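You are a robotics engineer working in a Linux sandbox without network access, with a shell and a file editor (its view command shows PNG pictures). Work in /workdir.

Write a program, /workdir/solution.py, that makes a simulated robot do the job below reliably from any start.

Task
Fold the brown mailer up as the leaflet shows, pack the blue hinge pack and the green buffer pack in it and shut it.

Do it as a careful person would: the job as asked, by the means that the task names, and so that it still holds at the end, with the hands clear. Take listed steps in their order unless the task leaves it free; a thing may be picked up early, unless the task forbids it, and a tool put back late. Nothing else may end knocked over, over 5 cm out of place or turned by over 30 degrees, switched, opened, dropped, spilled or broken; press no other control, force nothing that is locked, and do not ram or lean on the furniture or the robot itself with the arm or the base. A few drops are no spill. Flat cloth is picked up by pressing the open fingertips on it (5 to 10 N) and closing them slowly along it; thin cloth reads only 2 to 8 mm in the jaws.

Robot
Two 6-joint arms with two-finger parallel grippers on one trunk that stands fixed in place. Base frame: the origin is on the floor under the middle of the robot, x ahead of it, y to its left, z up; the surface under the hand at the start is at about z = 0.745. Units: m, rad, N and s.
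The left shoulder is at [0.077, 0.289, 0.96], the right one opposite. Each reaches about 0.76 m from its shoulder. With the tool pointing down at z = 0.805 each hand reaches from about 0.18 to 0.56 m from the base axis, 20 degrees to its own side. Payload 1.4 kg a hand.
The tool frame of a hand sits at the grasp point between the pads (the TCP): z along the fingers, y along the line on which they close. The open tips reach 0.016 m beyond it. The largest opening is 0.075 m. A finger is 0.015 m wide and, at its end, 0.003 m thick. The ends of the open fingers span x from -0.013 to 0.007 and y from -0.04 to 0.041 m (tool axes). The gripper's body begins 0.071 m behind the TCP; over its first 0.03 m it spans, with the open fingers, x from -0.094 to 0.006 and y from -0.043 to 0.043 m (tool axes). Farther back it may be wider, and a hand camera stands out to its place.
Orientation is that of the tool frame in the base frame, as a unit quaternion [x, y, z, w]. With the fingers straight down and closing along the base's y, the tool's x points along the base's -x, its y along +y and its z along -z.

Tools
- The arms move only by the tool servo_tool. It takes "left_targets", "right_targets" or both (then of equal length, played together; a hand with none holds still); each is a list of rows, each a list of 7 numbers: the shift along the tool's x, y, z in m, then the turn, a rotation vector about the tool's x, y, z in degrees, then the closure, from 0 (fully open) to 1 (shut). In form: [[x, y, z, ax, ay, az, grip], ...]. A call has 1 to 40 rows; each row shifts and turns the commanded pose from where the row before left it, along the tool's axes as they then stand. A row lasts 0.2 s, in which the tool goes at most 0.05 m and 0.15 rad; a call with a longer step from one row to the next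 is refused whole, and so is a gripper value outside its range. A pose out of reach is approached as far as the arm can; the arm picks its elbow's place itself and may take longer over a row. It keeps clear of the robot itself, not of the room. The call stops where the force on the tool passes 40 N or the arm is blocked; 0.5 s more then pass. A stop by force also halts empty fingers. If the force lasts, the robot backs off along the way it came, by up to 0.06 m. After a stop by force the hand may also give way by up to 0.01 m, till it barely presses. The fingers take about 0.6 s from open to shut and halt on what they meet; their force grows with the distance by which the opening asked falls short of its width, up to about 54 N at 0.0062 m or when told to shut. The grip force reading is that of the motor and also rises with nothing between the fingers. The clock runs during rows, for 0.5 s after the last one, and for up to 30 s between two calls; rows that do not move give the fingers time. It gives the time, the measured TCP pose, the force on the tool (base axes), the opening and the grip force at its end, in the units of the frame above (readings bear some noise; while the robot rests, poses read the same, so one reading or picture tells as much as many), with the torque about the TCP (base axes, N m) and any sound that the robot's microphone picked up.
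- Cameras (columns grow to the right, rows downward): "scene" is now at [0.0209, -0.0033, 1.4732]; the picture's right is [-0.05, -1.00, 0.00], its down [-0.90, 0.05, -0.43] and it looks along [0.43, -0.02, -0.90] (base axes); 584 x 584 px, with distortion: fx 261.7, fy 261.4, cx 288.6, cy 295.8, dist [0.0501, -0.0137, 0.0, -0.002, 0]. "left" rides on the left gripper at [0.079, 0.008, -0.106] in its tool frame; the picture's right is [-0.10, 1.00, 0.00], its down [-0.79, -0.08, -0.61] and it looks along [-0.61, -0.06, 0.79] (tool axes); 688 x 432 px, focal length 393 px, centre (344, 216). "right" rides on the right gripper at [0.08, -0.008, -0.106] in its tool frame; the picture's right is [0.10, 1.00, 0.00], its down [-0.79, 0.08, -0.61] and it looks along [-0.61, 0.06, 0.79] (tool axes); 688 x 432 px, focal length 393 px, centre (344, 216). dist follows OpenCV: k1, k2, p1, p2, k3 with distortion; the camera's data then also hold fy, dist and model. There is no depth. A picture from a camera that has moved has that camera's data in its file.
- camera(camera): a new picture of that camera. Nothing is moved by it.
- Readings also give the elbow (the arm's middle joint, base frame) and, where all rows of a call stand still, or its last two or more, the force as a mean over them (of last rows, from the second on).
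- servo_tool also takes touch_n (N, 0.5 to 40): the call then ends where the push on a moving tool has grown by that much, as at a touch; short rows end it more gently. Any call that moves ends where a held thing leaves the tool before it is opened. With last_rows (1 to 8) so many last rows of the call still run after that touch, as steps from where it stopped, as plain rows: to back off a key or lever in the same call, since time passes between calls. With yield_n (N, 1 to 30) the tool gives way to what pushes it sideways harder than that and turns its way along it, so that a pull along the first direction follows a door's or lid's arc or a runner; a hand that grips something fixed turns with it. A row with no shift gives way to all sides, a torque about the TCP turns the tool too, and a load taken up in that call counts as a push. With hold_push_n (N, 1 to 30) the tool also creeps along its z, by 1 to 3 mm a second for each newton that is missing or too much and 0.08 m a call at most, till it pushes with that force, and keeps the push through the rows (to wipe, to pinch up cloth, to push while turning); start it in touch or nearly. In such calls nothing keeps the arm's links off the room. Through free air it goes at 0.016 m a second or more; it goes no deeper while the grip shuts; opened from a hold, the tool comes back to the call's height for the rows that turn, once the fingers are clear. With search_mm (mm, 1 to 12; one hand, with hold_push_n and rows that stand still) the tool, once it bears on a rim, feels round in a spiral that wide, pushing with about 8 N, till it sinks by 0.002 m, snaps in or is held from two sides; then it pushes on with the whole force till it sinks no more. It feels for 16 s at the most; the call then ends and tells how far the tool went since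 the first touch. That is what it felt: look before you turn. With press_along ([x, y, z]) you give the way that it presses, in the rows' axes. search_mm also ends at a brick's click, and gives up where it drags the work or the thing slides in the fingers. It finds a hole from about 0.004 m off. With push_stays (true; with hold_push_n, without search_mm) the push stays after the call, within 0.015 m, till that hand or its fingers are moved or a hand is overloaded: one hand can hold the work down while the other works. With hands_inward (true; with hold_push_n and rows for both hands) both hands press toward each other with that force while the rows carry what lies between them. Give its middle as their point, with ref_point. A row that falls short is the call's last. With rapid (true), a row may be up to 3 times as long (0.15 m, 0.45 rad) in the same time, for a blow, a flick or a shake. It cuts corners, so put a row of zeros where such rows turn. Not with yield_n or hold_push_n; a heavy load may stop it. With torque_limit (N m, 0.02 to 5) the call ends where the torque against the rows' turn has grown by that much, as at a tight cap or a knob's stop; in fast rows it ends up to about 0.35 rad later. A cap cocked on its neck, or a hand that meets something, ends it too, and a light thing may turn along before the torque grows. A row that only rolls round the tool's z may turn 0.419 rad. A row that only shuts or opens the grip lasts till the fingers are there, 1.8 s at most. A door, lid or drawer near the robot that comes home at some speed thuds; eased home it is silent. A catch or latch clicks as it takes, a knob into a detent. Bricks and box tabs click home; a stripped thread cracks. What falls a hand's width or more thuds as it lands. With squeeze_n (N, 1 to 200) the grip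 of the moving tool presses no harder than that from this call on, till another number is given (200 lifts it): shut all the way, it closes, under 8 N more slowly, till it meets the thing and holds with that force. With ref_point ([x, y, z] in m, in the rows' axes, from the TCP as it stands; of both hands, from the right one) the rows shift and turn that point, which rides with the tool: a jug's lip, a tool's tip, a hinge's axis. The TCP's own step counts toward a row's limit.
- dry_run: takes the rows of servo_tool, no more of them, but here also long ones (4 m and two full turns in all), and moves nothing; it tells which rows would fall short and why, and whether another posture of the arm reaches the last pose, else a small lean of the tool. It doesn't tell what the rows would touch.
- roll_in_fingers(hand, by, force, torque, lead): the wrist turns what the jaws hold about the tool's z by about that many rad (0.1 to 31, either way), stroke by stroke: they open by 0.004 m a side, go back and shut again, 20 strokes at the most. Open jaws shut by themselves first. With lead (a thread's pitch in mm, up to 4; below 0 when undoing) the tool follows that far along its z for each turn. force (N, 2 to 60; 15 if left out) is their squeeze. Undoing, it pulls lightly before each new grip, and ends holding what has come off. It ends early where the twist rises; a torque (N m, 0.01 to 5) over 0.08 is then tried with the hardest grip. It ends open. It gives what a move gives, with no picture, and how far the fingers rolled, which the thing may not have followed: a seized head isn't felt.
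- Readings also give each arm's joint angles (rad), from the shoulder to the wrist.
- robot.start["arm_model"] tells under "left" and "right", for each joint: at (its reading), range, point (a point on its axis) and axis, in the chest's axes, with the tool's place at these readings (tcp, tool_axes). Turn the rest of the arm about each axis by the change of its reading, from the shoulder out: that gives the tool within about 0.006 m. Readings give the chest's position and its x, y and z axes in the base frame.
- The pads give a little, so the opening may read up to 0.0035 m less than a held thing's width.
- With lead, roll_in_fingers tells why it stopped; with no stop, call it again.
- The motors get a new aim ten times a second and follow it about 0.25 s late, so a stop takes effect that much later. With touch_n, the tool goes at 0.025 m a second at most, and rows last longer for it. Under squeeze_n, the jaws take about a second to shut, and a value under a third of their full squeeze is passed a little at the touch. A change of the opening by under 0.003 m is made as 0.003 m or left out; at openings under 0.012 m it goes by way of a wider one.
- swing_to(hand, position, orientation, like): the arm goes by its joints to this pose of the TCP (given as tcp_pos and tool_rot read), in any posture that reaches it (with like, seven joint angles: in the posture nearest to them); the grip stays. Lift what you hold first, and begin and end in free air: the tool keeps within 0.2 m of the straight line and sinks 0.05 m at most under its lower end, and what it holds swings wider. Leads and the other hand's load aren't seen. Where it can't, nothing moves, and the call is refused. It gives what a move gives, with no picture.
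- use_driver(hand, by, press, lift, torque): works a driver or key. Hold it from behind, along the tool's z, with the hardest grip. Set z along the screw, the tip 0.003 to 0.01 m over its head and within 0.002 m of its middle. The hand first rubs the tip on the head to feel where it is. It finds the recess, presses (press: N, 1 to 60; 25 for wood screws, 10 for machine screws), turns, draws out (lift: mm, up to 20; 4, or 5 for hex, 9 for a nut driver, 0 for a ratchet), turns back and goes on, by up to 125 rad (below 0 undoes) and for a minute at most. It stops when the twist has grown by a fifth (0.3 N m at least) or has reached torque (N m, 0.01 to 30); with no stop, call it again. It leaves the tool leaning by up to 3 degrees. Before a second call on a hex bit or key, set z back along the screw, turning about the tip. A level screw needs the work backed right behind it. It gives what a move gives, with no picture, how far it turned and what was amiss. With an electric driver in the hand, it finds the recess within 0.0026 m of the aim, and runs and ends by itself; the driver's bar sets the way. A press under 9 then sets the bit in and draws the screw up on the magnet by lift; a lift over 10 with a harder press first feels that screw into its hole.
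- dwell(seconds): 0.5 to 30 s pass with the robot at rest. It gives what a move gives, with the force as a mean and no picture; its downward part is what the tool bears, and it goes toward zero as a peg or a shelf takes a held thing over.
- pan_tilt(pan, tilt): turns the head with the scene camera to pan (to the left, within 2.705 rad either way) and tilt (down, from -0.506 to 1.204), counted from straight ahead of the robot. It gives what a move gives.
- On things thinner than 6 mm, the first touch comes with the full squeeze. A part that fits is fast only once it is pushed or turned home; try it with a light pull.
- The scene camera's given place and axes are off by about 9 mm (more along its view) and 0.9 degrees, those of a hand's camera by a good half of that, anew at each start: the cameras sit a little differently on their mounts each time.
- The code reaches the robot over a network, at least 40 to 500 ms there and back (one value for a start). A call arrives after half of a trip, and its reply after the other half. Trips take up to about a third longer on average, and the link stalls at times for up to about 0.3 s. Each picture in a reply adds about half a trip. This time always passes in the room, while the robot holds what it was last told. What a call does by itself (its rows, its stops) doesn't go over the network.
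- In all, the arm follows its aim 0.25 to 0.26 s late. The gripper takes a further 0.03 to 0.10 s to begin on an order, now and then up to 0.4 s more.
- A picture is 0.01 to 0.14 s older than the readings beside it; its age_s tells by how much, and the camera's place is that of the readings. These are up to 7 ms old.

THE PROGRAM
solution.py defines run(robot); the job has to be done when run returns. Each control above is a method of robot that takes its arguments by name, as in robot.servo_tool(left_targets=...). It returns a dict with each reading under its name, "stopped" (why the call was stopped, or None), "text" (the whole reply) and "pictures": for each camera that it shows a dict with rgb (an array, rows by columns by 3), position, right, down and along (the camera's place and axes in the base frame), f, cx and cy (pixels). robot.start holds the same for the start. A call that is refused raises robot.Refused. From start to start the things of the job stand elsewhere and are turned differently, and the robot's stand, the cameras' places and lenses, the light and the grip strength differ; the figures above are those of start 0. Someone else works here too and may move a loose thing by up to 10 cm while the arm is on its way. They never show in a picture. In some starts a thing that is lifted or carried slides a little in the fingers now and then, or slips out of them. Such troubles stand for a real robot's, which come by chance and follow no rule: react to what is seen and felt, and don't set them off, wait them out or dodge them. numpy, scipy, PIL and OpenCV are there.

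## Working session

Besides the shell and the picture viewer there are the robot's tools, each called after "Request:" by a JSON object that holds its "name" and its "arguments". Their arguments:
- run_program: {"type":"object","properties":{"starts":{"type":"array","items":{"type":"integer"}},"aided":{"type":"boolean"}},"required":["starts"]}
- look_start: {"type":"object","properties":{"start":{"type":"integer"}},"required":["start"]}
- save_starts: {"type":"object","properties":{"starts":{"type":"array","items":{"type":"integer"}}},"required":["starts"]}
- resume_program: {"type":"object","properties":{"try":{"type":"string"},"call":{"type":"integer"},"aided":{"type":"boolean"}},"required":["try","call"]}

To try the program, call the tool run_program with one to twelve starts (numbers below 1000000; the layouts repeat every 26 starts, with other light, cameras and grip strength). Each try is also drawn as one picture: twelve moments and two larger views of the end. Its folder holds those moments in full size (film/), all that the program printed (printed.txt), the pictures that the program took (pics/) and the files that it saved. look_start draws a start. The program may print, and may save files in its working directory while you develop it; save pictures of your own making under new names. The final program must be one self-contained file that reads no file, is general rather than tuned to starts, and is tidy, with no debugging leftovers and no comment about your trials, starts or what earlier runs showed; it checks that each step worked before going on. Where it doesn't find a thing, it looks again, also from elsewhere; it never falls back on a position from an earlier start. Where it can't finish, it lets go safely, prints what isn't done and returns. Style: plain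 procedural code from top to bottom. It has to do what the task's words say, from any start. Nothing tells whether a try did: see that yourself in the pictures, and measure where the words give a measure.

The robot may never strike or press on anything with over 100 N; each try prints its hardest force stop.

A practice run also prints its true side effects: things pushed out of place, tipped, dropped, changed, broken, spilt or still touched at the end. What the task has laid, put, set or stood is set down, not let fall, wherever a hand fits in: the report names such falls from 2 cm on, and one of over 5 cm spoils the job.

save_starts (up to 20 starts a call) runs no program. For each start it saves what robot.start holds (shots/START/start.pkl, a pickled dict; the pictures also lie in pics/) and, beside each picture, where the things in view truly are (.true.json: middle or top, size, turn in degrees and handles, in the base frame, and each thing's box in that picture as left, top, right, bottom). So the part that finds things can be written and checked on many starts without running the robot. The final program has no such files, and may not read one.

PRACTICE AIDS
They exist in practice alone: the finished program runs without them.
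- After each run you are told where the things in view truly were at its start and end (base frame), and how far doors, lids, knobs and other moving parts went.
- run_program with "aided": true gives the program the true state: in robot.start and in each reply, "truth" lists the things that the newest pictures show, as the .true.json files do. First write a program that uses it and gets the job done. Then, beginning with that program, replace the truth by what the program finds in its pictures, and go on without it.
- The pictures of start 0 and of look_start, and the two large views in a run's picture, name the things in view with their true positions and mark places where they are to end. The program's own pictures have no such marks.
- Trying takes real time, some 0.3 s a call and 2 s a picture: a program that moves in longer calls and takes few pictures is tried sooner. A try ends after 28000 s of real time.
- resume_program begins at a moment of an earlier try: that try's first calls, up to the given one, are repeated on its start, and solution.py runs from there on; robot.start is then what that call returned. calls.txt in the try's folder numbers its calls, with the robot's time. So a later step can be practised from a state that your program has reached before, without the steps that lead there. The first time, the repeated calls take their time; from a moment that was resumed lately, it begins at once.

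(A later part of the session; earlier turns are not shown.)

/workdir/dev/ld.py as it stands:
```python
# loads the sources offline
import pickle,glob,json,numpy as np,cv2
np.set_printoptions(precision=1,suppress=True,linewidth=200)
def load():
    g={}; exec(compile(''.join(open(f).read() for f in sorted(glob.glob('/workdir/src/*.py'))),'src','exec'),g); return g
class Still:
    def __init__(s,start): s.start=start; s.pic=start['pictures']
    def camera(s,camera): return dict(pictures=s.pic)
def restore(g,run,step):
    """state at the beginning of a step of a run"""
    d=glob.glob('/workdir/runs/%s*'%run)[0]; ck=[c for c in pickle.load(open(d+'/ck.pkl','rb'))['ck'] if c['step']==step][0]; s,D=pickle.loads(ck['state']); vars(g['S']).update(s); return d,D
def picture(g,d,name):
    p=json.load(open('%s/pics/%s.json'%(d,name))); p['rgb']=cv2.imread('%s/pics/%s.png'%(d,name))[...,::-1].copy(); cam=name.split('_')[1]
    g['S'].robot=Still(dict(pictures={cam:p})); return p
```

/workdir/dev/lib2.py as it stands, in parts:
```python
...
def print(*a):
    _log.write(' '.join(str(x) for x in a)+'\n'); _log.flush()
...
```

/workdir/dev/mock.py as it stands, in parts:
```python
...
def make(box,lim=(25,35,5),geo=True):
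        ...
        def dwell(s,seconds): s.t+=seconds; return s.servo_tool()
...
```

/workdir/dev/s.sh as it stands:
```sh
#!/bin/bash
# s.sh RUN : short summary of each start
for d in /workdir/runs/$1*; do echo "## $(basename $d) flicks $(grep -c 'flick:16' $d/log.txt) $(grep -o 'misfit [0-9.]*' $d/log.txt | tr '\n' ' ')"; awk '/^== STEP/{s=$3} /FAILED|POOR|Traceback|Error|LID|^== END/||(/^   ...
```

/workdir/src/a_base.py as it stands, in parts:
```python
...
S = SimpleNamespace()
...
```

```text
truly, at the start (base frame, m): brown mailer middle [0.375, -0.075, 0.746], turned -90.0 degrees; blue hinge pack middle [0.377, 0.276, 0.755], turned -119.0 degrees; brown mailer inside top [0.379, -0.075, 0.748], turned -90.0 degrees; green buffer pack middle [0.406, -0.422, 0.754], turned -82.0 degrees; brown mailer right outer wall middle [0.375, -0.217, 0.746], turned to 0.0 degrees (shut 90.0, open 0.0); brown mailer right wall top middle [0.375, -0.255, 0.746], turned to 0.0 degrees (shut 90.0, open 0.0); brown mailer right front ear middle [0.276, -0.21, 0.746], turned to -0.0 degrees (shut 90.0, open 0.0); brown mailer right inner wall middle [0.375, -0.292, 0.746], turned to 0.0 degrees (shut 90.0, open 0.0); brown mailer right back ear middle [0.474, -0.21, 0.746], turned to 0.0 degrees (shut 90.0, open 0.0); brown mailer front wall middle [0.275, -0.075, 0.746], turned to 0.0 degrees (shut 90.0, open 0.0); brown mailer left front ear middle [0.276, 0.06, 0.746], turned to -0.0 degrees (shut 90.0, open 0.0); brown mailer back wall middle [0.476, -0.075, 0.746], turned to -0.0 degrees (shut 90.0, open 0.0); brown mailer left outer wall middle [0.375, 0.067, 0.746], turned to 0.0 degrees (shut 90.0, open 0.0); brown mailer left wall top middle [0.375, 0.105,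 0.746], turned to 0.0 degrees (shut 90.0, open 0.0); brown mailer left inner wall middle [0.375, 0.142, 0.746], turned to 0.0 degrees (shut 90.0, open 0.0); brown mailer right lid wing middle [0.576, -0.198, 0.746], turned to 0.0 degrees (shut 90.0, open 0.0)
truly, at the end (base frame, m): brown mailer left wall top middle [0.408, 0.119, 0.815], turned to 86.3 degrees (shut 90.0, open 0.0); brown mailer right wall top middle [0.42, -0.091, 0.815], turned to 90.2 degrees (shut 90.0, open 0.0); brown mailer left outer wall middle [0.408, 0.123, 0.781], turned to 89.6 degrees (shut 90.0, open 0.0); brown mailer right outer wall middle [0.42, -0.094, 0.781], turned to 89.6 degrees (shut 90.0, open 0.0); brown mailer left inner wall middle [0.408, 0.116, 0.781], turned to 93.1 degrees (shut 90.0, open 0.0); brown mailer right inner wall middle [0.42, -0.087, 0.781], turned to 89.2 degrees (shut 90.0, open 0.0); brown mailer left lid wing middle [0.408, 0.11, 0.787], turned to 93.1 degrees (shut 90.0, open 0.0); brown mailer right lid wing middle [0.419, -0.082, 0.787], turned to 90.1 degrees (shut 90.0, open 0.0); brown mailer front wall middle [0.347, 0.011, 0.78], turned to 89.2 degrees (shut 90.0, open 0.0); brown mailer lid middle [0.414, 0.014, 0.812], turned to 90.9 degrees (shut 90.0, open 0.0)
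truly, parts that move: brown mailer right outer wall turns from 90 (shut) to 0 (open) degrees: 0 at the start, 0 to 90.4 on the way, 89.6 at the end; brown mailer right wall top turns from 90 (shut) to 0 (open) degrees: 0 at the start, 0 to 93.6 on the way, 90.2 at the end; brown mailer right front ear turns from 90 (shut) to 0 (open) degrees: -0 at the start, -5.2 to 153.6 on the way, 89.6 at the end; brown mailer right inner wall turns from 90 (shut) to 0 (open) degrees: 0 at the start, 0 to 108.5 on the way, 89.2 at the end; brown mailer right back ear turns from 90 (shut) to 0 (open) degrees: 0 at the start, -0.8 to 156 on the way, 89.6 at the end; brown mailer front wall turns from 90 (shut) to 0 (open) degrees: 0 at the start, 0 to 138.2 on the way, 89.2 at the end; brown mailer left front ear turns from 90 (shut) to 0 (open) degrees: -0 at the start, -5.2 to 125.8 on the way, 89.6 at the end; brown mailer back wall turns from 90 (shut) to 0 (open) degrees: -0 at the start, -0 to 142.6 on the way, 91.1 at the end

start 57: the program ran to its end; ended at 1169 s after 430 calls; force stops 0; side effects: none; picture: runs/077_start57/film.png
truly, at the start (base frame, m): brown mailer middle [0.292, 0.075, 0.746], turned -90.0 degrees; blue hinge pack middle [0.351, 0.436, 0.755], turned 17.0 degrees; brown mailer inside top [0.296, 0.075, 0.748], turned -90.0 degrees; green buffer pack middle [0.305, -0.242, 0.754], turned -79.0 degrees; brown mailer left wall top middle [0.292, 0.255, 0.746], turned to 0.0 degrees (shut 90.0, open 0.0); brown mailer left outer wall middle [0.292, 0.218, 0.746], turned to 0.0 degrees (shut 90.0, open 0.0); brown mailer left inner wall middle [0.293, 0.292, 0.746], turned to 0.0 degrees (shut 90.0, open 0.0); brown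 mailer right outer wall middle [0.291, -0.067, 0.746], turned to 0.0 degrees (shut 90.0, open 0.0); brown mailer left back ear middle [0.391, 0.21, 0.746], turned to 0.0 degrees (shut 90.0, open 0.0); brown mailer right front ear middle [0.192, -0.059, 0.746], turned to -0.0 degrees (shut 90.0, open 0.0); brown mailer right wall top middle [0.291, -0.104, 0.746], turned to 0.0 degrees (shut 90.0, open 0.0); brown mailer front wall middle [0.191, 0.076, 0.746], turned to 0.0 degrees (shut 90.0, open 0.0); brown mailer left front ear middle [0.193, 0.211, 0.746], turned to -0.0 degrees (shut 90.0, open 0.0); brown mailer right inner wall middle [0.29, -0.141, 0.746], turned to 0.0 degrees (shut 90.0, open 0.0); brown mailer right back ear middle [0.39, -0.06, 0.746], turned to 0.0 degrees (shut 90.0, open 0.0); brown mailer back wall middle [0.392, 0.075, 0.746], turned to -0.0 degrees (shut 90.0, open 0.0)
truly, at the end (base frame, m): brown mailer left wall top middle [0.406, 0.099, 0.814], turned to 90.9 degrees (shut 90.0, open 0.0); brown mailer right wall top middle [0.402, -0.112, 0.815], turned to 86.0 degrees (shut 90.0, open 0.0); brown mailer left outer wall middle [0.406, 0.102, 0.781], turned to 89.6 degrees (shut 90.0, open 0.0); brown mailer right outer wall middle [0.402, -0.115, 0.781], turned to 89.6 degrees (shut 90.0, open 0.0); brown mailer left inner wall middle [0.406, 0.095, 0.781], turned to 88.5 degrees (shut 90.0, open 0.0); brown mailer left lid wing middle [0.406, 0.09, 0.787], turned to 90.7 degrees (shut 90.0, open 0.0); brown mailer right inner wall middle [0.402, -0.108, 0.781], turned to 93.4 degrees (shut 90.0, open 0.0); brown mailer right lid wing middle [0.402, -0.102, 0.787], turned to 92.8 degrees (shut 90.0, open 0.0); brown mailer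 front wall middle [0.337, -0.005, 0.78], turned to 89.3 degrees (shut 90.0, open 0.0); brown mailer lid middle [0.404, -0.006, 0.812], turned to 90.9 degrees (shut 90.0, open 0.0)
truly, parts that move: brown mailer left wall top turns from 90 (shut) to 0 (open) degrees: 0 at the start, 0 to 96.1 on the way, 90.9 at the end; brown mailer left outer wall turns from 90 (shut) to 0 (open) degrees: 0 at the start, 0 to 90.4 on the way, 89.6 at the end; brown mailer left inner wall turns from 90 (shut) to 0 (open) degrees: 0 at the start, 0 to 107.6 on the way, 88.5 at the end; brown mailer right outer wall turns from 90 (shut) to 0 (open) degrees: 0 at the start, 0 to 94.7 on the way, 89.6 at the end; brown mailer left back ear turns from 90 (shut) to 0 (open) degrees: 0 at the start, -0.9 to 154.3 on the way, 89.6 at the end; brown mailer right front ear turns from 90 (shut) to 0 (open) degrees: -0 at the start, -3.2 to 126.2 on the way, 89.6 at the end; brown mailer right wall top turns from 90 (shut) to 0 (open) degrees: 0 at the start, -0.3 to 90.1 on the way, 86 at the end; brown mailer front wall turns from 90 (shut) to 0 (open) degrees: 0 at the start, 0 to 136.9 on the way, 89.3 at the end

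start 74: the program ran to its end; ended at 1179 s after 456 calls; force stops 0; side effects: none; picture: runs/077_start74/film.png
truly, at the start (base frame, m): brown mailer middle [0.375, -0.075, 0.746], turned -90.0 degrees; blue hinge pack middle [0.362, 0.272, 0.755], turned -14.0 degrees; brown mailer inside top [0.379, -0.075, 0.748], turned -90.0 degrees; green buffer pack middle [0.387, -0.427, 0.754], turned -90.0 degrees; brown mailer left front ear middle [0.276, 0.06, 0.746], turned to -0.0 degrees (shut 90.0, open 0.0); brown mailer left outer wall middle [0.375, 0.067, 0.746], turned to 0.0 degrees (shut 90.0, open 0.0); brown mailer left wall top middle [0.375, 0.105, 0.746], turned to 0.0 degrees (shut 90.0, open 0.0); brown mailer front wall middle [0.275, -0.075, 0.746], turned to 0.0 degrees (shut 90.0, open 0.0); brown mailer left inner wall middle [0.375, 0.142, 0.746], turned to 0.0 degrees (shut 90.0, open 0.0); brown mailer right front ear middle [0.276, -0.21, 0.746], turned to -0.0 degrees (shut 90.0, open 0.0); brown mailer right outer wall middle [0.375, -0.217, 0.746], turned to 0.0 degrees (shut 90.0, open 0.0); brown mailer left back ear middle [0.474, 0.06, 0.746], turned to 0.0 degrees (shut 90.0, open 0.0); brown mailer right wall top middle [0.375, -0.255, 0.746], turned to 0.0 degrees (shut 90.0, open 0.0); brown mailer right inner wall middle [0.375, -0.292, 0.746], turned to 0.0 degrees (shut 90.0, open 0.0); brown mailer back wall middle [0.476, -0.075, 0.746], turned to -0.0 degrees (shut 90.0, open 0.0); brown mailer right back ear middle [0.474, -0.21, 0.746], turned to 0.0 degrees (shut 90.0, open 0.0)
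truly, at the end (base frame, m): brown mailer left wall top middle [0.414, 0.115, 0.815], turned to 87.3 degrees (shut 90.0, open 0.0); brown mailer right wall top middle [0.424, -0.095, 0.815], turned to 90.2 degrees (shut 90.0, open 0.0); brown mailer right front ear middle [0.387, -0.096, 0.78], turned to 89.6 degrees (shut 90.0, open 0.0); brown mailer left outer wall middle [0.414, 0.119, 0.781], turned to 89.6 degrees (shut 90.0, open 0.0); brown mailer left inner wall middle [0.414, 0.112, 0.781], turned to 92.1 degrees (shut 90.0, open 0.0); brown mailer right outer wall middle [0.424, -0.098, 0.781], turned to 89.6 degrees (shut 90.0, open 0.0); brown mailer left lid wing middle [0.414, 0.105, 0.787], turned to 95.0 degrees (shut 90.0, open 0.0); brown mailer right inner wall middle [0.424, -0.091, 0.781], turned to 89.2 degrees (shut 90.0, open 0.0); brown mailer right lid wing middle [0.424, -0.087, 0.787], turned to 89.2 degrees (shut 90.0, open 0.0); brown mailer front wall middle [0.352, 0.007, 0.78], turned to 89.2 degrees (shut 90.0, open 0.0); brown mailer lid middle [0.419, 0.01, 0.812], turned to 90.9 degrees (shut 90.0, open 0.0)
truly, parts that move: brown mailer left front ear turns from 90 (shut) to 0 (open) degrees: -0 at the start, -3.7 to 122.8 on the way, 89.6 at the end; brown mailer left outer wall turns from 90 (shut) to 0 (open) degrees: 0 at the start, -0.1 to 95.9 on the way, 89.6 at the end; brown mailer left wall top turns from 90 (shut) to 0 (open) degrees: 0 at the start, -0.2 to 94.8 on the way, 87.3 at the end; brown mailer front wall turns from 90 (shut) to 0 (open) degrees: 0 at the start, 0 to 137.2 on the way, 89.2 at the end; brown mailer left inner wall turns from 90 (shut) to 0 (open) degrees: 0 at the start, 0 to 112.5 on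 the way, 92.1 at the end; brown mailer right front ear turns from 90 (shut) to 0 (open) degrees: -0 at the start, -3.7 to 153.5 on the way, 89.6 at the end; brown mailer right outer wall turns from 90 (shut) to 0 (open) degrees: 0 at the start, 0 to 90.4 on the way, 89.6 at the end; brown mailer left back ear turns from 90 (shut) to 0 (open) degrees: 0 at the start, -15.2 to 128.3 on the way, 89.6 at the end
```

```bash
cd /workdir; dev/s.sh 077 | cut -c1-170; cut -c1-170 runs/077_start53/log.txt | grep -v let_go | sed -n '1,200p' | awk '/STEP 1/{on=1} on' | head -70
```

```text
## 077_start53 flicks 3 misfit 1.10 
  [1] 116 FAILED the back ear is not in the jaws
  [1]   ! 117 stopped in row 7 (left hand): the force on the tool passed its limit at 40 N (the readings are from after the stop); the commanded pose is now the measured 
  [1]   ! 121 stopped in row 12 (left hand): the arm was blocked; the commanded pose is now the measured one []
  [1]   ! 126 stopped in row 1 (left hand): the force on the tool passed its limit at 45 N (the readings are from after the stop); the commanded pose is now the measured 
  [1]   ! 130 stopped in row 5 (left hand): the force on the tool passed its limit at 40 N (the readings are from after the stop); the commanded pose is now the measured 
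  [1]   ! 134 stopped in row 6 (left hand): the force on the tool passed its limit at 40 N (the readings are from after the stop); the commanded pose is now the measured 
  [1] == END t=262 box [ 9 -2  1] -4 lbe=29
## 077_start57 flicks 3 misfit 1.01 
  [13] 407 LID 39 true 39.5
  [14] 430 LID 87 true 90.9
  [14] == END t=1168 box [-1 -2  0] -0 B=91 F=89 Lid=91 Tuck=89 lI=88 lO=90 lT=91 lW=91 lbe=90 lfe=90 rI=93 rO=90 rT=86 rW=93 rbe=90 rfe=90
## 077_start58 flicks 3 misfit 0.93 
  [5]   ! 198 stopped in row 20 (left hand): the held thing left the tool; the commanded pose is now the measured one []
  [13] 408 LID 41 true 41.3
  [14] 431 LID 87 true 90.9
  [14] == END t=1206 box [-1  0  0] -0 B=91 F=89 Lid=91 Tuck=89 lI=93 lO=90 lT=86 lW=93 lbe=90 lfe=90 rI=89 rO=90 rT=90 rW=90 rbe=90 rfe=90
## 077_start59 flicks 3 misfit 1.18 
  [13] 404 LID 41 true 40.1
  [14] 427 LID 89 true 90.9
  [14] == END t=1245 box [-1 -1  0] 0 B=91 F=89 Lid=91 Tuck=89 lI=89 lO=90 lT=91 lW=92 lbe=90 lfe=90 rI=92 rO=90 rT=88 rW=92 rbe=90 rfe=90
## 077_start61 flicks 3 misfit 1.29 
  [13]   ! 411 stopped in row 5 (left hand): the arm was blocked (hand on something outside); the commanded pose is now the measured one []
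  [13] 429 LID 43 true 40.9
  [14] 452 LID 87 true 90.9
  [14] == END t=1248 box [-1  1  0] -0 B=91 F=89 Lid=91 Tuck=89 lI=94 lO=90 lT=85 lW=92 lbe=90 lfe=90 rI=90 rO=90 rT=89 rW=89 rbe=90 rfe=90
## 077_start64 flicks 4 misfit 0.89 
  [13] 422 LID 41 true 40.8
  [14] 445 LID 85 true 90.9
  [14] == END t=1186 box [ 0 -2  0] -0 B=91 F=89 Lid=91 Tuck=89 lI=88 lO=90 lT=91 lW=94 lbe=90 lfe=90 rI=91 rO=90 rT=88 rW=94 rbe=90 rfe=90
## 077_start65 flicks 4 misfit 1.20 
  [9]   ! 360  ["right hand out of reach, approached as far as the arm can: row 11 (row 11: the arm would meet the robot's body; short by 0.005 m and 0.0 rad)"]
  [9]   ! REFUSED 361 swing_to it found no way there; nothing moved
  [9]   ! 362  ["right hand out of reach, approached as far as the arm can: row 1 (row 1: the arm would meet the robot's body; short by 0.007 m and 0.0 rad)"]
  [9]   ! REFUSED 363 swing_to it found no way there; nothing moved
  [9]   ! 364  ["right hand out of reach, approached as far as the arm can: row 2 (row 2: the arm would meet the robot's body; short by 0.006 m and 0.0 rad)"]
  [9]   ! REFUSED 365 swing_to it found no way there; nothing moved
  [9]   ! 366  ["right hand out of reach, approached as far as the arm can: row 1 (row 1: the arm would meet the robot's body; short by 0.013 m and 0.035 rad)"]
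  [9]   ! REFUSED 367 swing_to it found no way there; nothing moved
  [9]   ! REFUSED 368 swing_to it found no way there; nothing moved
  [9]   ! 377  ["right hand out of reach, approached as far as the arm can: row 1 (row 1: the arm would meet the robot's body; short by 0.009 m and 0.017 rad)"]
  [9]   ! REFUSED 378 swing_to it found no way there; nothing moved
  [11] 456 FAILED the left wing has not stayed in
  [11] 479 FAILED the left wing has not stayed in
  [11]   ! 491 stopped in row 21 (left hand): the arm was blocked (hand on something outside); the commanded pose is now the measured one []
  [11]   ! 492 stopped (left hand): the arm was blocked (hand on something outside); the commanded pose is now the measured one []
  [11]   ! 493 stopped (left hand): the arm was blocked (hand on something outside); the commanded pose is now the measured one []
  [11]   ! 494 stopped in row 1 (left hand): the arm was blocked (hand on something outside); the commanded pose is now the measured one []
  [11]   ! 495 stopped (left hand): the arm was blocked (hand on something outside); the commanded pose is now the measured one []
  [11]   ! 496 stopped (left hand): the arm was blocked (hand on something outside); the commanded pose is now the measured one []
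  [11]   ! 497 stopped in row 1 (left hand): the arm was blocked (hand on something outside); the commanded pose is now the measured one []
  [11]   ! 498 stopped (left hand): the arm was blocked (hand on something outside); the commanded pose is now the measured one []
  [11]   ! 499 stopped (left hand): the arm was blocked (hand on something outside); the commanded pose is now the measured one []
  [11]   ! 500 stopped in row 1 (left hand): the arm was blocked (hand on something outside); the commanded pose is now the measured one []
  [11]   ! 501 stopped (left hand): the arm was blocked (hand on something outside); the commanded pose is now the measured one []
  [11]   ! 502 stopped (left hand): the arm was blocked (hand on something outside); the commanded pose is now the measured one []
  [11]   ! 503 stopped in row 1 (left hand): the arm was blocked (hand on something outside); the commanded pose is now the measured one []
  [11]   ! 504 stopped (left hand): the arm was blocked (hand on something outside); the commanded pose is now the measured one []
  [11]   ! 505 stopped (left hand): the arm was blocked (hand on something outside); the commanded pose is now the measured one []
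  [11]   ! 506 stopped in row 1 (left hand): the arm was blocked (hand on something outside); the commanded pose is now the measured one []
  [11]   ! 507 stopped (left hand): the arm was blocked (hand on something outside); the commanded pose is now the measured one []
  [11]   ! 508 stopped (left hand): the arm was blocked (hand on something outside); the commanded pose is now the measured one []
  [11]   ! 509 stopped in row 1 (left hand): the arm was blocked (hand on something outside); the commanded pose is now the measured one []
  [11]   ! 510 stopped (left hand): the arm was blocked (hand on something outside); the commanded pose is now the measured one []
  [11]   ! 511 stopped (left hand): the arm was blocked (hand on something outside); the commanded pose is now the measured one []
  [11]   ! 512 stopped in row 1 (left hand): the arm was blocked (hand on something outside); the commanded pose is now the measured one []
  [11]   ! 513 stopped (left hand): the arm was blocked (hand on something outside); the commanded pose is now the measured one []
  [11]   ! 514 stopped (left hand): the arm was blocked (hand on something outside); the commanded pose is now the measured one []
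  [11]   ! 515 stopped in row 1 (left hand): the arm was blocked (hand on something outside); the commanded pose is now the measured one []
  [11]   ! 516 stopped (left hand): the arm was blocked (hand on something outside); the commanded pose is now the measured one []
  [11]   ! 517 stopped (left hand): the arm was blocked (hand on something outside); the commanded pose is now the measured one []
  [11]   ! 518 stopped in row 1 (left hand): the arm was blocked (hand on something outside); the commanded pose is now the measured one []
  [11]   ! 519 stopped (left hand): the arm was blocked (hand on something outside); the commanded pose is now the measured one []
  [11]   ! 520 stopped (left hand): the arm was blocked (hand on something outside); the commanded pose is now the measured one []
  [11]   ! 521 stopped in row 1 (left hand): the arm was blocked (hand on something outside); the commanded pose is now the measured one []
  [11]   ! 522 stopped (left hand): the arm was blocked (hand on something outside); the commanded pose is now the measured one []
  [11]   ! 523 stopped (left hand): the arm was blocked (hand on something outside); the commanded pose is now the measured one []
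  [11]   ! 524 stopped in row 1 (left hand): the arm was blocked (hand on something outside); the commanded pose is now the measured one []
  [11]   ! 525 stopped (left hand): the arm was blocked (hand on something outside); the commanded pose is now the measured one []
  [11]   ! 526 stopped (left hand): the arm was blocked (hand on something outside); the commanded pose is now the measured one []
  [11] == END t=1401 box [ 0 -1  0] -0 B=90 F=90 Lid=-1 Tuck=76 lI=90 lO=90 lT=89 lW=66 lbe=90 lfe=90 rI=94 rO=90 rT=85 rW=-1 rbe=90 rfe=90
## 077_start66 flicks 4 misfit 1.09 
  [13] 426 LID 41 true 41.5
  [14] 449 LID 85 true 90.9
  [14] == END t=1168 box [ 0 -1  0] 0 B=91 F=89 Lid=91 Tuck=89 lI=86 lO=90 lT=94 lW=89 lbe=90 lfe=90 rI=94 rO=90 rT=86 rW=94 rbe=90 rfe=90
## 077_start69 flicks 4 misfit 1.15 
  [13] 433 LID 39 true 41.2
  [14] 456 LID 87 true 90.9
  [14] == END t=1322 box [ 0 -1  0] -0 B=91 F=89 Lid=91 Tuck=89 lI=89 lO=90 lT=90 lW=91 lbe=90 lfe=90 rI=93 rO=90 rT=87 rW=92 rbe=90 rfe=90
## 077_start72 flicks 3 misfit 1.01 
  [13] 417 LID 43 true 40.2
  [14] 440 LID 91 true 90.9
  [14] == END t=1262 box [0 0 0] 0 B=91 F=89 Lid=91 Tuck=89 lI=92 lO=90 lT=88 lW=93 lbe=90 lfe=90 rI=90 rO=90 rT=90 rW=90 rbe=90 rfe=90
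## 077_start74 flicks 4 misfit 1.18 
  [13] 433 LID 43 true 42.4
  [14] 456 LID 87 true 90.9
  [14] == END t=1179 box [0 0 0] 0 B=91 F=89 Lid=91 Tuck=89 lI=92 lO=90 lT=87 lW=95 lbe=90 lfe=90 rI=89 rO=90 rT=90 rW=89 rbe=90 rfe=90
## 077_start76 flicks 4 misfit 1.19 
  [13] 447 LID 35 true 39.0
  [14] 470 LID 83 true 90.9
  [14] == END t=1267 box [-2 -3  0] -0 B=91 F=89 Lid=91 Tuck=89 lI=89 lO=90 lT=91 lW=90 lbe=90 lfe=90 rI=93 rO=90 rT=87 rW=94 rbe=90 rfe=90
== STEP 1 raise_end_walls call 53 t=90
58 SURVEY raise_end_walls:2 at 423 -6 3.4 moved -0 0 q=0.96 miss=16 extra=0  
      TRUE box [0 0 0] 0 
59 t=105 r bear_on:2 [100  -1  15] e [ 0 -1  1] 0 F [-2 -1  1] op 60  | box [0 0 0] 0 
60 t=107 r bear_on:3 [99 -2  8] e [-1 -2  5] 0 F [2 1 9] op 60  | box [0 0 1] 0 
61 t=113 r draw_in_blank:9 [-37 -10   8] e [12 -1  5] 3 F [3 1 2] op 60  | box [-73   5   0] -4 
62 t=116 r lift_off:3 [-38   0 140] e [-1 -1  2] 0 F [ 0  0 -2] op 60  | box [-73   5   1] -4 
65 SURVEY draw_in_blank:12 at 350 -6 -1.0 moved 2 0 q=0.78 miss=1 extra=4  
      TRUE box [0 0 1] 0 
66 t=128 r bear_on:2 [98 -1 11] e [-2 -1 -3] 0 F [0 0 1] op 60  | box [0 0 1] 0 
67 t=129 r bear_on:3 [97  0  7] e [-3  0  4] 0 F [-1 -1  8] op 60  | box [0 0 1] 0 
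68 t=132 r draw_in_blank:9 [35  1  8] e [11  0  5] 3 F [3 1 4] op 60  | box [-32   0   0] -3 
69 t=134 r lift_off:3 [ 36  11 139] e [ 1 -1  1] 0 F [0 0 0] op 60  | box [-33   0   1] -3 
72 SURVEY draw_in_blank:12 at 318 -6 -3.4 moved 6 1 q=0.71 miss=145 extra=14  
      TRUE box [0 0 1] -0 
73 t=146 r bear_on:2 [98 -1 12] e [-2 -1 -2] 0 F [0 0 1] op 60  | box [0 0 1] -0 
74 t=148 r bear_on:3 [98  0  8] e [-2  0  5] 0 F [0 0 8] op 60  | box [0 0 1] -0 
75 t=150 r draw_in_blank:9 [69  1  9] e [13 -2  6] 3 F [3 1 3] op 60  | box [-15   0   1] -1 
76 t=152 r lift_off:3 [ 70  11 139] e [1 0 0] 0 F [ 0  0 -1] op 60  | box [-15   0   0] -1 
79 SURVEY draw_in_blank:12 at 303 -5 -4.3 moved 7 1 q=0.68 miss=650 extra=7  
      TRUE box [0 0 0] -0 
80 t=164 r bear_on:2 [17 31 12] e [-3  1 -2] 1 F [-1  0  0] op 0  | box [0 0 0] -0 
81 t=166 r bear_on:3 [17 32  2] e [-3  2 -1] 1 F [-1 -1 18] op 0  | box [0 0 0] -0 
82 t=170 l flick:11 [ 92 134  25] e [-3  0  0] 0 F [2 1 1] op 75  | box [0 0 0] -0 
83 t=172 l flick:12 [ 91 134  13] e [-4  1 -1] 1 F [0 0 4] op 75  | box [0 0 0] -0 
84 t=174 l flick:14 [ 92 127  10] e [-3 23 -2] 5 F [-2  6  4] op 75  | box [0 0 0] -0 
86 t=177 l flick:16 [ 92 100  54] e [-3  6 -1] 2 F [ 0 -2  0] op 75  | box [0 0 0] -0 lbe=6
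88 t=180 l flick:20 [ 95 145  83] e [0 0 0] 0 F [-1  0 -1] op 75  | box [0 0 0] -0 
89 t=181 l flick:11 [ 93 132  25] e [-2 -1  0] 0 F [-1  0  1] op 75  | box [0 0 0] -0 
90 t=183 l flick:12 [ 93 133  13] e [-2  0 -1] 0 F [ 0 -1  5] op 75  | box [0 0 0] -0 
91 t=185 l flick:14 [ 94 126  11] e [-1 21 -2] 4 F [-1  5  5] op 75  | box [0 0 0] -0 
93 t=188 l flick:16 [ 94 104  53] e [-1 10 -2] 3 F [ 1  1 -1] op 75  | box [0 0 0] -0 lbe=52
95 t=191 l flick:20 [ 95 146  84] e [0 1 1] 0 F [0 0 0] op 75  | box [0 0 0] -0 lbe=26
96 t=192 l flick:11 [ 95 133  26] e [ 0 -1  1] 0 F [0 0 1] op 75  | box [0 0 0] -0 
97 t=194 l flick:12 [ 93 135  12] e [-2  1 -1] 1 F [-2  0  4] op 75  | box [0 0 0] -0 
98 t=196 l flick:14 [ 95 114  12] e [ 0 10  0] 3 F [0 4 1] op 75  | box [0 0 0] -0 
100 t=199 l flick:16 [94 98 55] e [-1  4  0] 1 F [ 1  1 -2] op 75  | box [0 0 0] -0 lbe=58
102 t=202 l flick:20 [ 95 146  84] e [0 1 1] 0 F [-1  0  0] op 75  | box [0 0 0] -0 lbe=29
103 t=204 l flick:21 [96 76 65] e [1 1 1] 0 F [-3  1  0] op 75  | box [0 0 0] -0 
104   wait 2 | box [0 0 0] -0 
105 t=209 l flick:23 [ 95 154  89] e [ 0 -1  1] 0 F [2 0 0] op 75  | box [0 0 0] -0 
106 t=212 l bend_up_back_ear:6 [109 135  24] e [0 0 0] 1 F [0 0 0] op 38  | box [0 0 0] -0 
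107 t=213 l bend_up_back_ear:7 [108 136  23] e [-1  0 -1] 1 F [0 0 0] op 2  | box [0 0 0] -0 lbe=36
108 t=215 l bend_up_back_ear:8 [109 178  94] e [0 0 0] 0 F [ 1  0 -2] op 38  | box [0 0 0] -0 lbe=29
109 t=218 r lift_off:3 [ 16  40 132] e [ 0 -2  1] 1 F [ 2  0 -1] op 0  | box [0 0 0] -0 
112 t=226 l park:6 [-47 402 189] e [-3 -1  4] 0 F [1 1 0] op 75  | box [0 0 0] -0 
114 SURVEY raise_end_walls:7 at 303 -5 -4.4 moved 0 0 q=0.68 miss=644 extra=7 lbe=36 
      TRUE box [0 0 0] -0 lbe=29
115 t=233 l raise_back_wall:3 [141 150  17] e [30 14 -7] 8 F [-2  2  0] op 37  | box [0 0 0] -0 
116 t=234 l raise_back_wall:4 [136 135   8] e [ 24  -1 -16] 8 F [-4  0  0] op 0  | box [0 0 0] -0 
116 FAILED the back ear is not in the jaws
  ! 117 stopped in row 7 (left hand): the force on the tool passed its limit at 40 N (the readings are from after the stop); the commanded pose is now the measured one []
  ! 121 stopped in row 12 (left hand): the arm was blocked; the commanded pose is now the measured one []
  ! 126 stopped in row 1 (left hand): the force on the tool passed its limit at 45 N (the readings are from after the stop); the commanded pose is now the measured one []
  ! 130 stopped in row 5 (left hand): the force on the tool passed its limit at 40 N (the readings are from after the stop); the commanded pose is now the measured one []
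  ! 134 stopped in row 6 (left hand): the force on the tool passed its limit at 40 N (the readings are from after the stop); the commanded pose is now the measured one []
== END t=262 box [ 9 -2  1] -4 lbe=29
```

```bash
cd /workdir; cat > /tmp/j.py <<'E'
import sys; sys.path.insert(0,'/workdir/dev')
from mock import *
np.set_printoptions(precision=2)
s=pickle.loads([c for c in pickle.load(open('/workdir/runs/077_start53/ck.pkl','rb'))['ck'] if c['step']==1][0]['state'])[0]
g=make((303,-5,-4.4),lim=(-1,-1,-99),geo=False); S=g['S']
for hh in g['HANDS']: S.arm[hh].errors=s['arm'][hh].errors
print(S.arm['left'].errors.round(1)); print(S.arm['left'].limits.T)
g['park']('left'); rt=g['rows_to']
def rows_to(h,q,*a):
    print(q,g['pose_at'](h,q)[0].round()); return rt(h,q,*a)
g['rows_to']=rows_to
g['go']('left',g['on_ear'](1,0,36,45,85,gap=38),g['on_ear'](1,0,36,45,38))
E
python3 /tmp/j.py; sed -n 110,137p runs/077_start53/calls.txt | tr '\n' ';'
```

```text
[-3.5  0.3  0.5  5.2  0.   2.1  0.3 -0.6 -0.4 -0.6 -0.1 -0.   1.3 -1.1  3.   0.6 -0.1 -0.2]
[[-2.55 -1.51  0.06 -1.51  0.06 -2.03]
 [ 2.99  2.03  3.02  1.51  3.08  2.03]]
[-0.25  0.14  1.84  1.1   1.52 -0.37] [-33. 386. 175.]
[-0.22  0.2   1.81  1.11  1.46 -0.36] [-22. 370. 166.]
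[-0.19  0.27  1.78  1.12  1.4  -0.35] [-11. 354. 156.]
[-0.16  0.34  1.74  1.12  1.34 -0.34] [  0. 337. 147.]
[-0.13  0.42  1.69  1.13  1.28 -0.34] [ 12. 321. 137.]
[-0.1   0.5   1.64  1.14  1.22 -0.35] [ 23. 305. 128.]
[-0.07  0.58  1.58  1.16  1.16 -0.35] [ 34. 288. 118.]
[-0.05  0.67  1.52  1.18  1.1  -0.36] [ 45. 272. 109.]
[-0.02  0.76  1.44  1.2   1.03 -0.38] [ 56. 256.  99.]
[ 0.01  0.85  1.35  1.24  0.97 -0.39] [ 67. 239.  90.]
[ 0.02  0.91  1.29  1.26  0.94 -0.4 ] [ 73. 231.  85.]
[ 0.03  0.96  1.24  1.29  0.91 -0.42] [ 78. 223.  80.]
[ 0.05  1.01  1.17  1.32  0.88 -0.43] [ 84. 215.  75.]
[ 0.06  1.07  1.11  1.35  0.84 -0.44] [ 89. 206.  71.]
[ 0.07  1.13  1.02  1.4   0.81 -0.46] [ 95. 198.  66.]
[ 0.08  1.2   0.94  1.44  0.78 -0.48] [100. 190.  61.]
[ 0.1   1.26  0.86  1.47  0.75 -0.49] [106. 182.  56.]
[ 0.11  1.31  0.78  1.51  0.72 -0.5 ] [111. 174.  51.]
[ 0.13  1.33  0.78  1.47  0.71 -0.47] [111. 161.  42.]
[ 0.16  1.36  0.77  1.44  0.69 -0.44] [111. 148.  33.]
[ 0.19  1.38  0.75  1.41  0.68 -0.41] [112. 136.  24.]
110 222.3 s servo_tool;111 223.2 s swing_to;112 226.5 s servo_tool;113 227.4 s swing_to;114 227.6 s camera;115 233.0 s servo_tool;116 234.1 s servo_tool;117 237.4 s servo_tool;118 238.8 s swing_to;119 239.7 s swing_to;120 240.6 s servo_tool;121 244.4 s servo_tool;122 245.3 s swing_to;123 246.2 s swing_to;124 247.2 s servo_tool;125 249.2 s servo_tool;126 250.2 s servo_tool;127 251.1 s swing_to;128 252.0 s swing_to;129 253.0 s servo_tool;130 254.8 s servo_tool;131 255.8 s swing_to;132 256.7 s swing_to;133 257.6 s servo_tool;134 259.5 s servo_tool;135 260.4 s swing_to;136 261.3 s swing_to;137 262.2 s servo_tool;
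```

View /workdir/runs/077_start53/film.png

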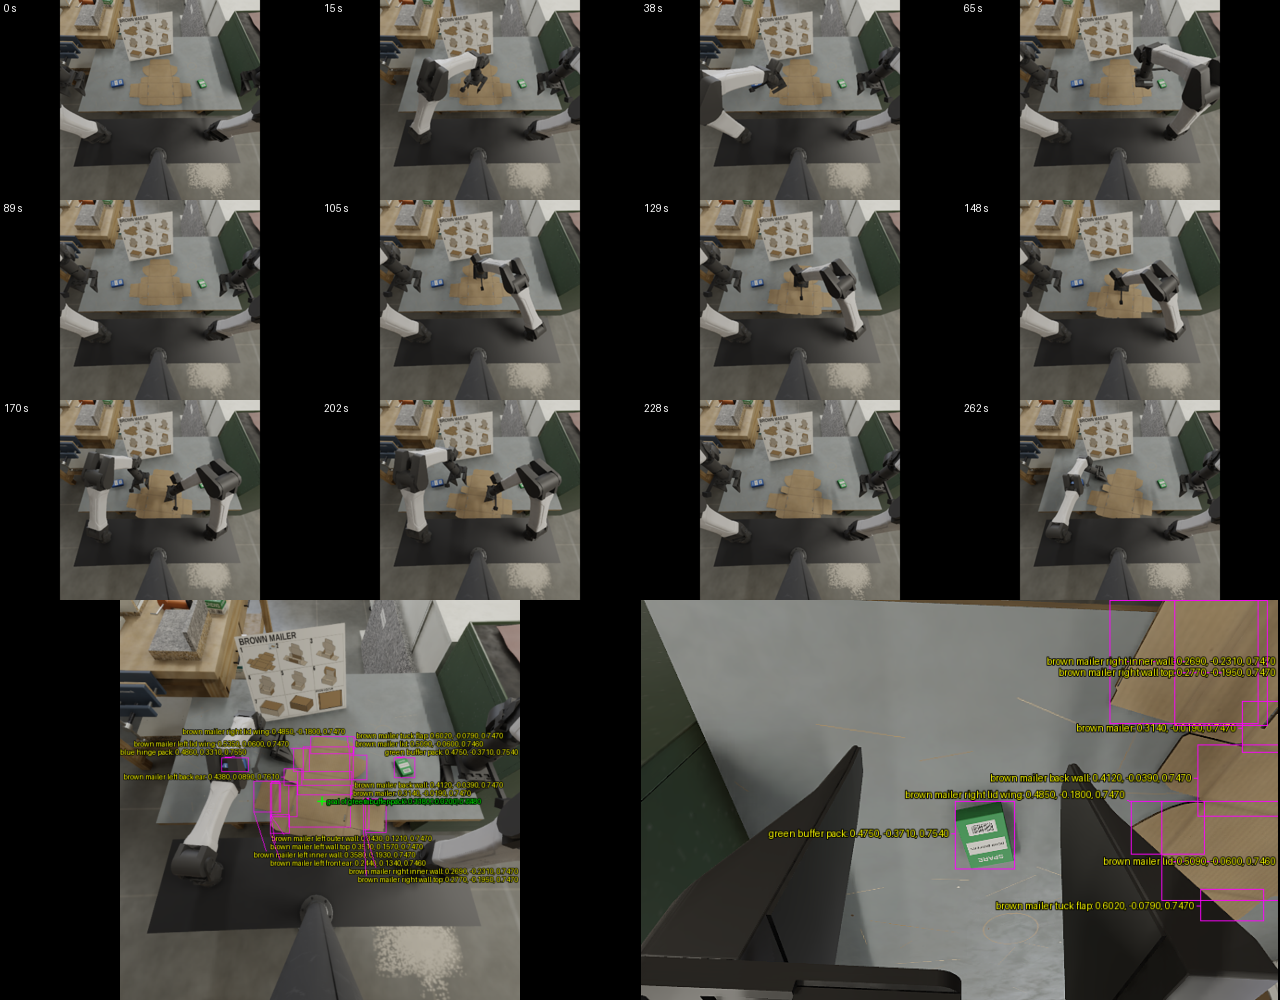

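```bash
cd /workdir; cat > solution.py <<'E'
def run(robot):
    print(robot.start['text'][:900])
    r=robot.dwell(seconds=3); print(r['left_joint angles'],r['left_tcp_pos'])
E
```

```text
(no output)
```

Request:
{"name": "resume_program", "arguments": {"try": "077_start53", "call": 115}}

```text
start 53: the program ran to its end; ended at 237 s after 1 calls; force stops 0; side effects: none; picture: runs/078_start53/film.png
truly, at the start (base frame, m): brown mailer middle [0.425, -0.025, 0.746], turned -90.0 degrees; blue hinge pack middle [0.486, 0.331, 0.755], turned 13.0 degrees; brown mailer inside top [0.429, -0.025, 0.748], turned -90.0 degrees; green buffer pack middle [0.475, -0.371, 0.754], turned -74.0 degrees; brown mailer left inner wall middle [0.425, 0.192, 0.746], turned to 0.0 degrees (shut 90.0, open 0.0); brown mailer right inner wall middle [0.425, -0.242, 0.746], turned to 0.0 degrees (shut 90.0, open 0.0); brown mailer left wall top middle [0.425, 0.155, 0.746], turned to 0.0 degrees (shut 90.0, open 0.0); brown mailer left front ear middle [0.326, 0.11, 0.746], turned to -0.0 degrees (shut 90.0, open 0.0); brown mailer right wall top middle [0.425, -0.205, 0.746], turned to 0.0 degrees (shut 90.0, open 0.0); brown mailer right front ear middle [0.326, -0.16, 0.746], turned to -0.0 degrees (shut 90.0, open 0.0); brown mailer left outer wall middle [0.425, 0.117, 0.746], turned to 0.0 degrees (shut 90.0, open 0.0); brown mailer right outer wall middle [0.425, -0.167, 0.746], turned to 0.0 degrees (shut 90.0, open 0.0)
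truly, at the end (base frame, m): brown mailer middle [0.305, -0.016, 0.746], turned -98.0 degrees; blue hinge pack middle [0.486, 0.331, 0.755], turned 13.0 degrees; brown mailer inside top [0.309, -0.017, 0.748], turned -98.0 degrees; green buffer pack middle [0.475, -0.371, 0.754], turned -74.0 degrees; brown mailer left back ear middle [0.421, 0.101, 0.761], turned to 29.2 degrees (shut 90.0, open 0.0); brown mailer left lid wing middle [0.52, 0.078, 0.747], turned to 0.0 degrees (shut 90.0, open 0.0); brown mailer left outer wall middle [0.324, 0.125, 0.747], turned to 0.0 degrees (shut 90.0, open 0.0); brown mailer left wall top middle [0.329, 0.162, 0.747], turned to 0.0 degrees (shut 90.0, open 0.0); brown mailer left inner wall middle [0.334, 0.199, 0.747], turned to 0.0 degrees (shut 90.0, open 0.0); brown mailer back wall middle [0.404, -0.03, 0.746], turned to -0.0 degrees (shut 90.0, open 0.0); brown mailer lid middle [0.502, -0.043, 0.746], turned to -0.0 degrees (shut 90.0, open 0.0); brown mailer tuck flap middle [0.597, -0.056, 0.746], turned to 0.0 degrees (shut 90.0, open 0.0); brown mailer left front ear middle [0.225, 0.131, 0.747], turned to 0.0 degrees (shut 90.0, open 0.0); brown mailer right inner wall middle [0.276, -0.231, 0.747], turned to 0.0 degrees (shut 90.0, open 0.0); brown mailer right lid wing middle [0.487, -0.164, 0.747], turned to 0.0 degrees (shut 90.0, open 0.0); brown mailer front wall middle [0.205, -0.002, 0.746], turned to -0.0 degrees (shut 90.0, open 0.0)
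truly, parts that move: brown mailer left inner wall turns from 90 (shut) to 0 (open) degrees: 0 at the start, 0 to 0 on the way, 0 at the end; brown mailer right inner wall turns from 90 (shut) to 0 (open) degrees: 0 at the start, 0 to 0 on the way, 0 at the end; brown mailer left wall top turns from 90 (shut) to 0 (open) degrees: 0 at the start, 0 to 0 on the way, 0 at the end; brown mailer left front ear turns from 90 (shut) to 0 (open) degrees: -0 at the start, -0 to -0 on the way, 0 at the end; brown mailer right wall top turns from 90 (shut) to 0 (open) degrees: 0 at the start, 0 to 0 on the way, -0 at the end; brown mailer right front ear turns from 90 (shut) to 0 (open) degrees: -0 at the start, -0 to -0 on the way, 0 at the end; brown mailer left outer wall turns from 90 (shut) to 0 (open) degrees: 0 at the start, 0 to 0 on the way, 0 at the end; brown mailer right outer wall turns from 90 (shut) to 0 (open) degrees: 0 at the start, 0 to 0 on the way, 0 at the end
time_s: 233.0
left_tcp_pos: [0.4668, 0.1177, 0.7639]
left_tool_rot: [0.19, 0.881, -0.428, -0.066]
left_ft_force: [-2.4, 2.3, 1.8]
left_moment: [-0.05, -0.39, 0.04]
left_opening: 0.0369
left_finger_force: 0.1
left_joint angles: [0.157, 1.354, 0.0, 0.759, 1.281, 0.702, -0.386]
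left_elbow: [0.334, 0.2559, 1.0169]
right_tcp_pos: [0.2727, -0.4049, 0.9464]
right_tool_rot: [0.033, 0.999, 0.022, -0.024]
right_ft_force: [-0.9, 0.5, -0.2]
right_moment: [0.0, -0.07, 0.0]
right_opening: 0.075
right_finger_force: 0.1
right_joint angles: [-0.412, 0.091, 0.0, 1.876, 1.237, 1.546, -0.347]
right_elbow: [0.0999, -0.3172, 1.2231]
left joints allow a turn about the tool's z of: [1.571, -2.443]
chest position: [-0.0, 0.0001, 0.96]
chest axes: [[1.0, 0.0, 0.0001], [0.0, 1.0, -0.0001], [-0.0001, 0.0001, 1.0]]
head pan, tilt: [-0.019, 1.183]
[0.173, 1.358, 0.0, 0.757, 1.281, 0.689, -0.394] [0.464, 0.1104, 0.7638]
```

```bash
cd /workdir; ls runs/078_start53/film runs/077_start53/film; python3 - <<'E'
import cv2,glob
a=cv2.imread(sorted(glob.glob('runs/078_start53/film/*'))[-1]); print(a.shape)
im=cv2.imread('runs/078_start53/film.png'); cv2.imwrite('/tmp/a.png',cv2.resize(im[600:],None,fx=1.2,fy=1.2))
E
```

```text
runs/077_start53/film:
00_0s.png
01_15s.png
02_38s.png
03_65s.png
04_89s.png
05_105s.png
06_129s.png
07_148s.png
08_170s.png
09_202s.png
10_228s.png
11_262s.png

runs/078_start53/film:
00_0s.png
01_18s.png
02_31s.png
03_56s.png
04_73s.png
05_95s.png
06_113s.png
07_139s.png
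08_157s.png
09_187s.png
10_209s.png
11_237s.png
(400, 640, 3)
```

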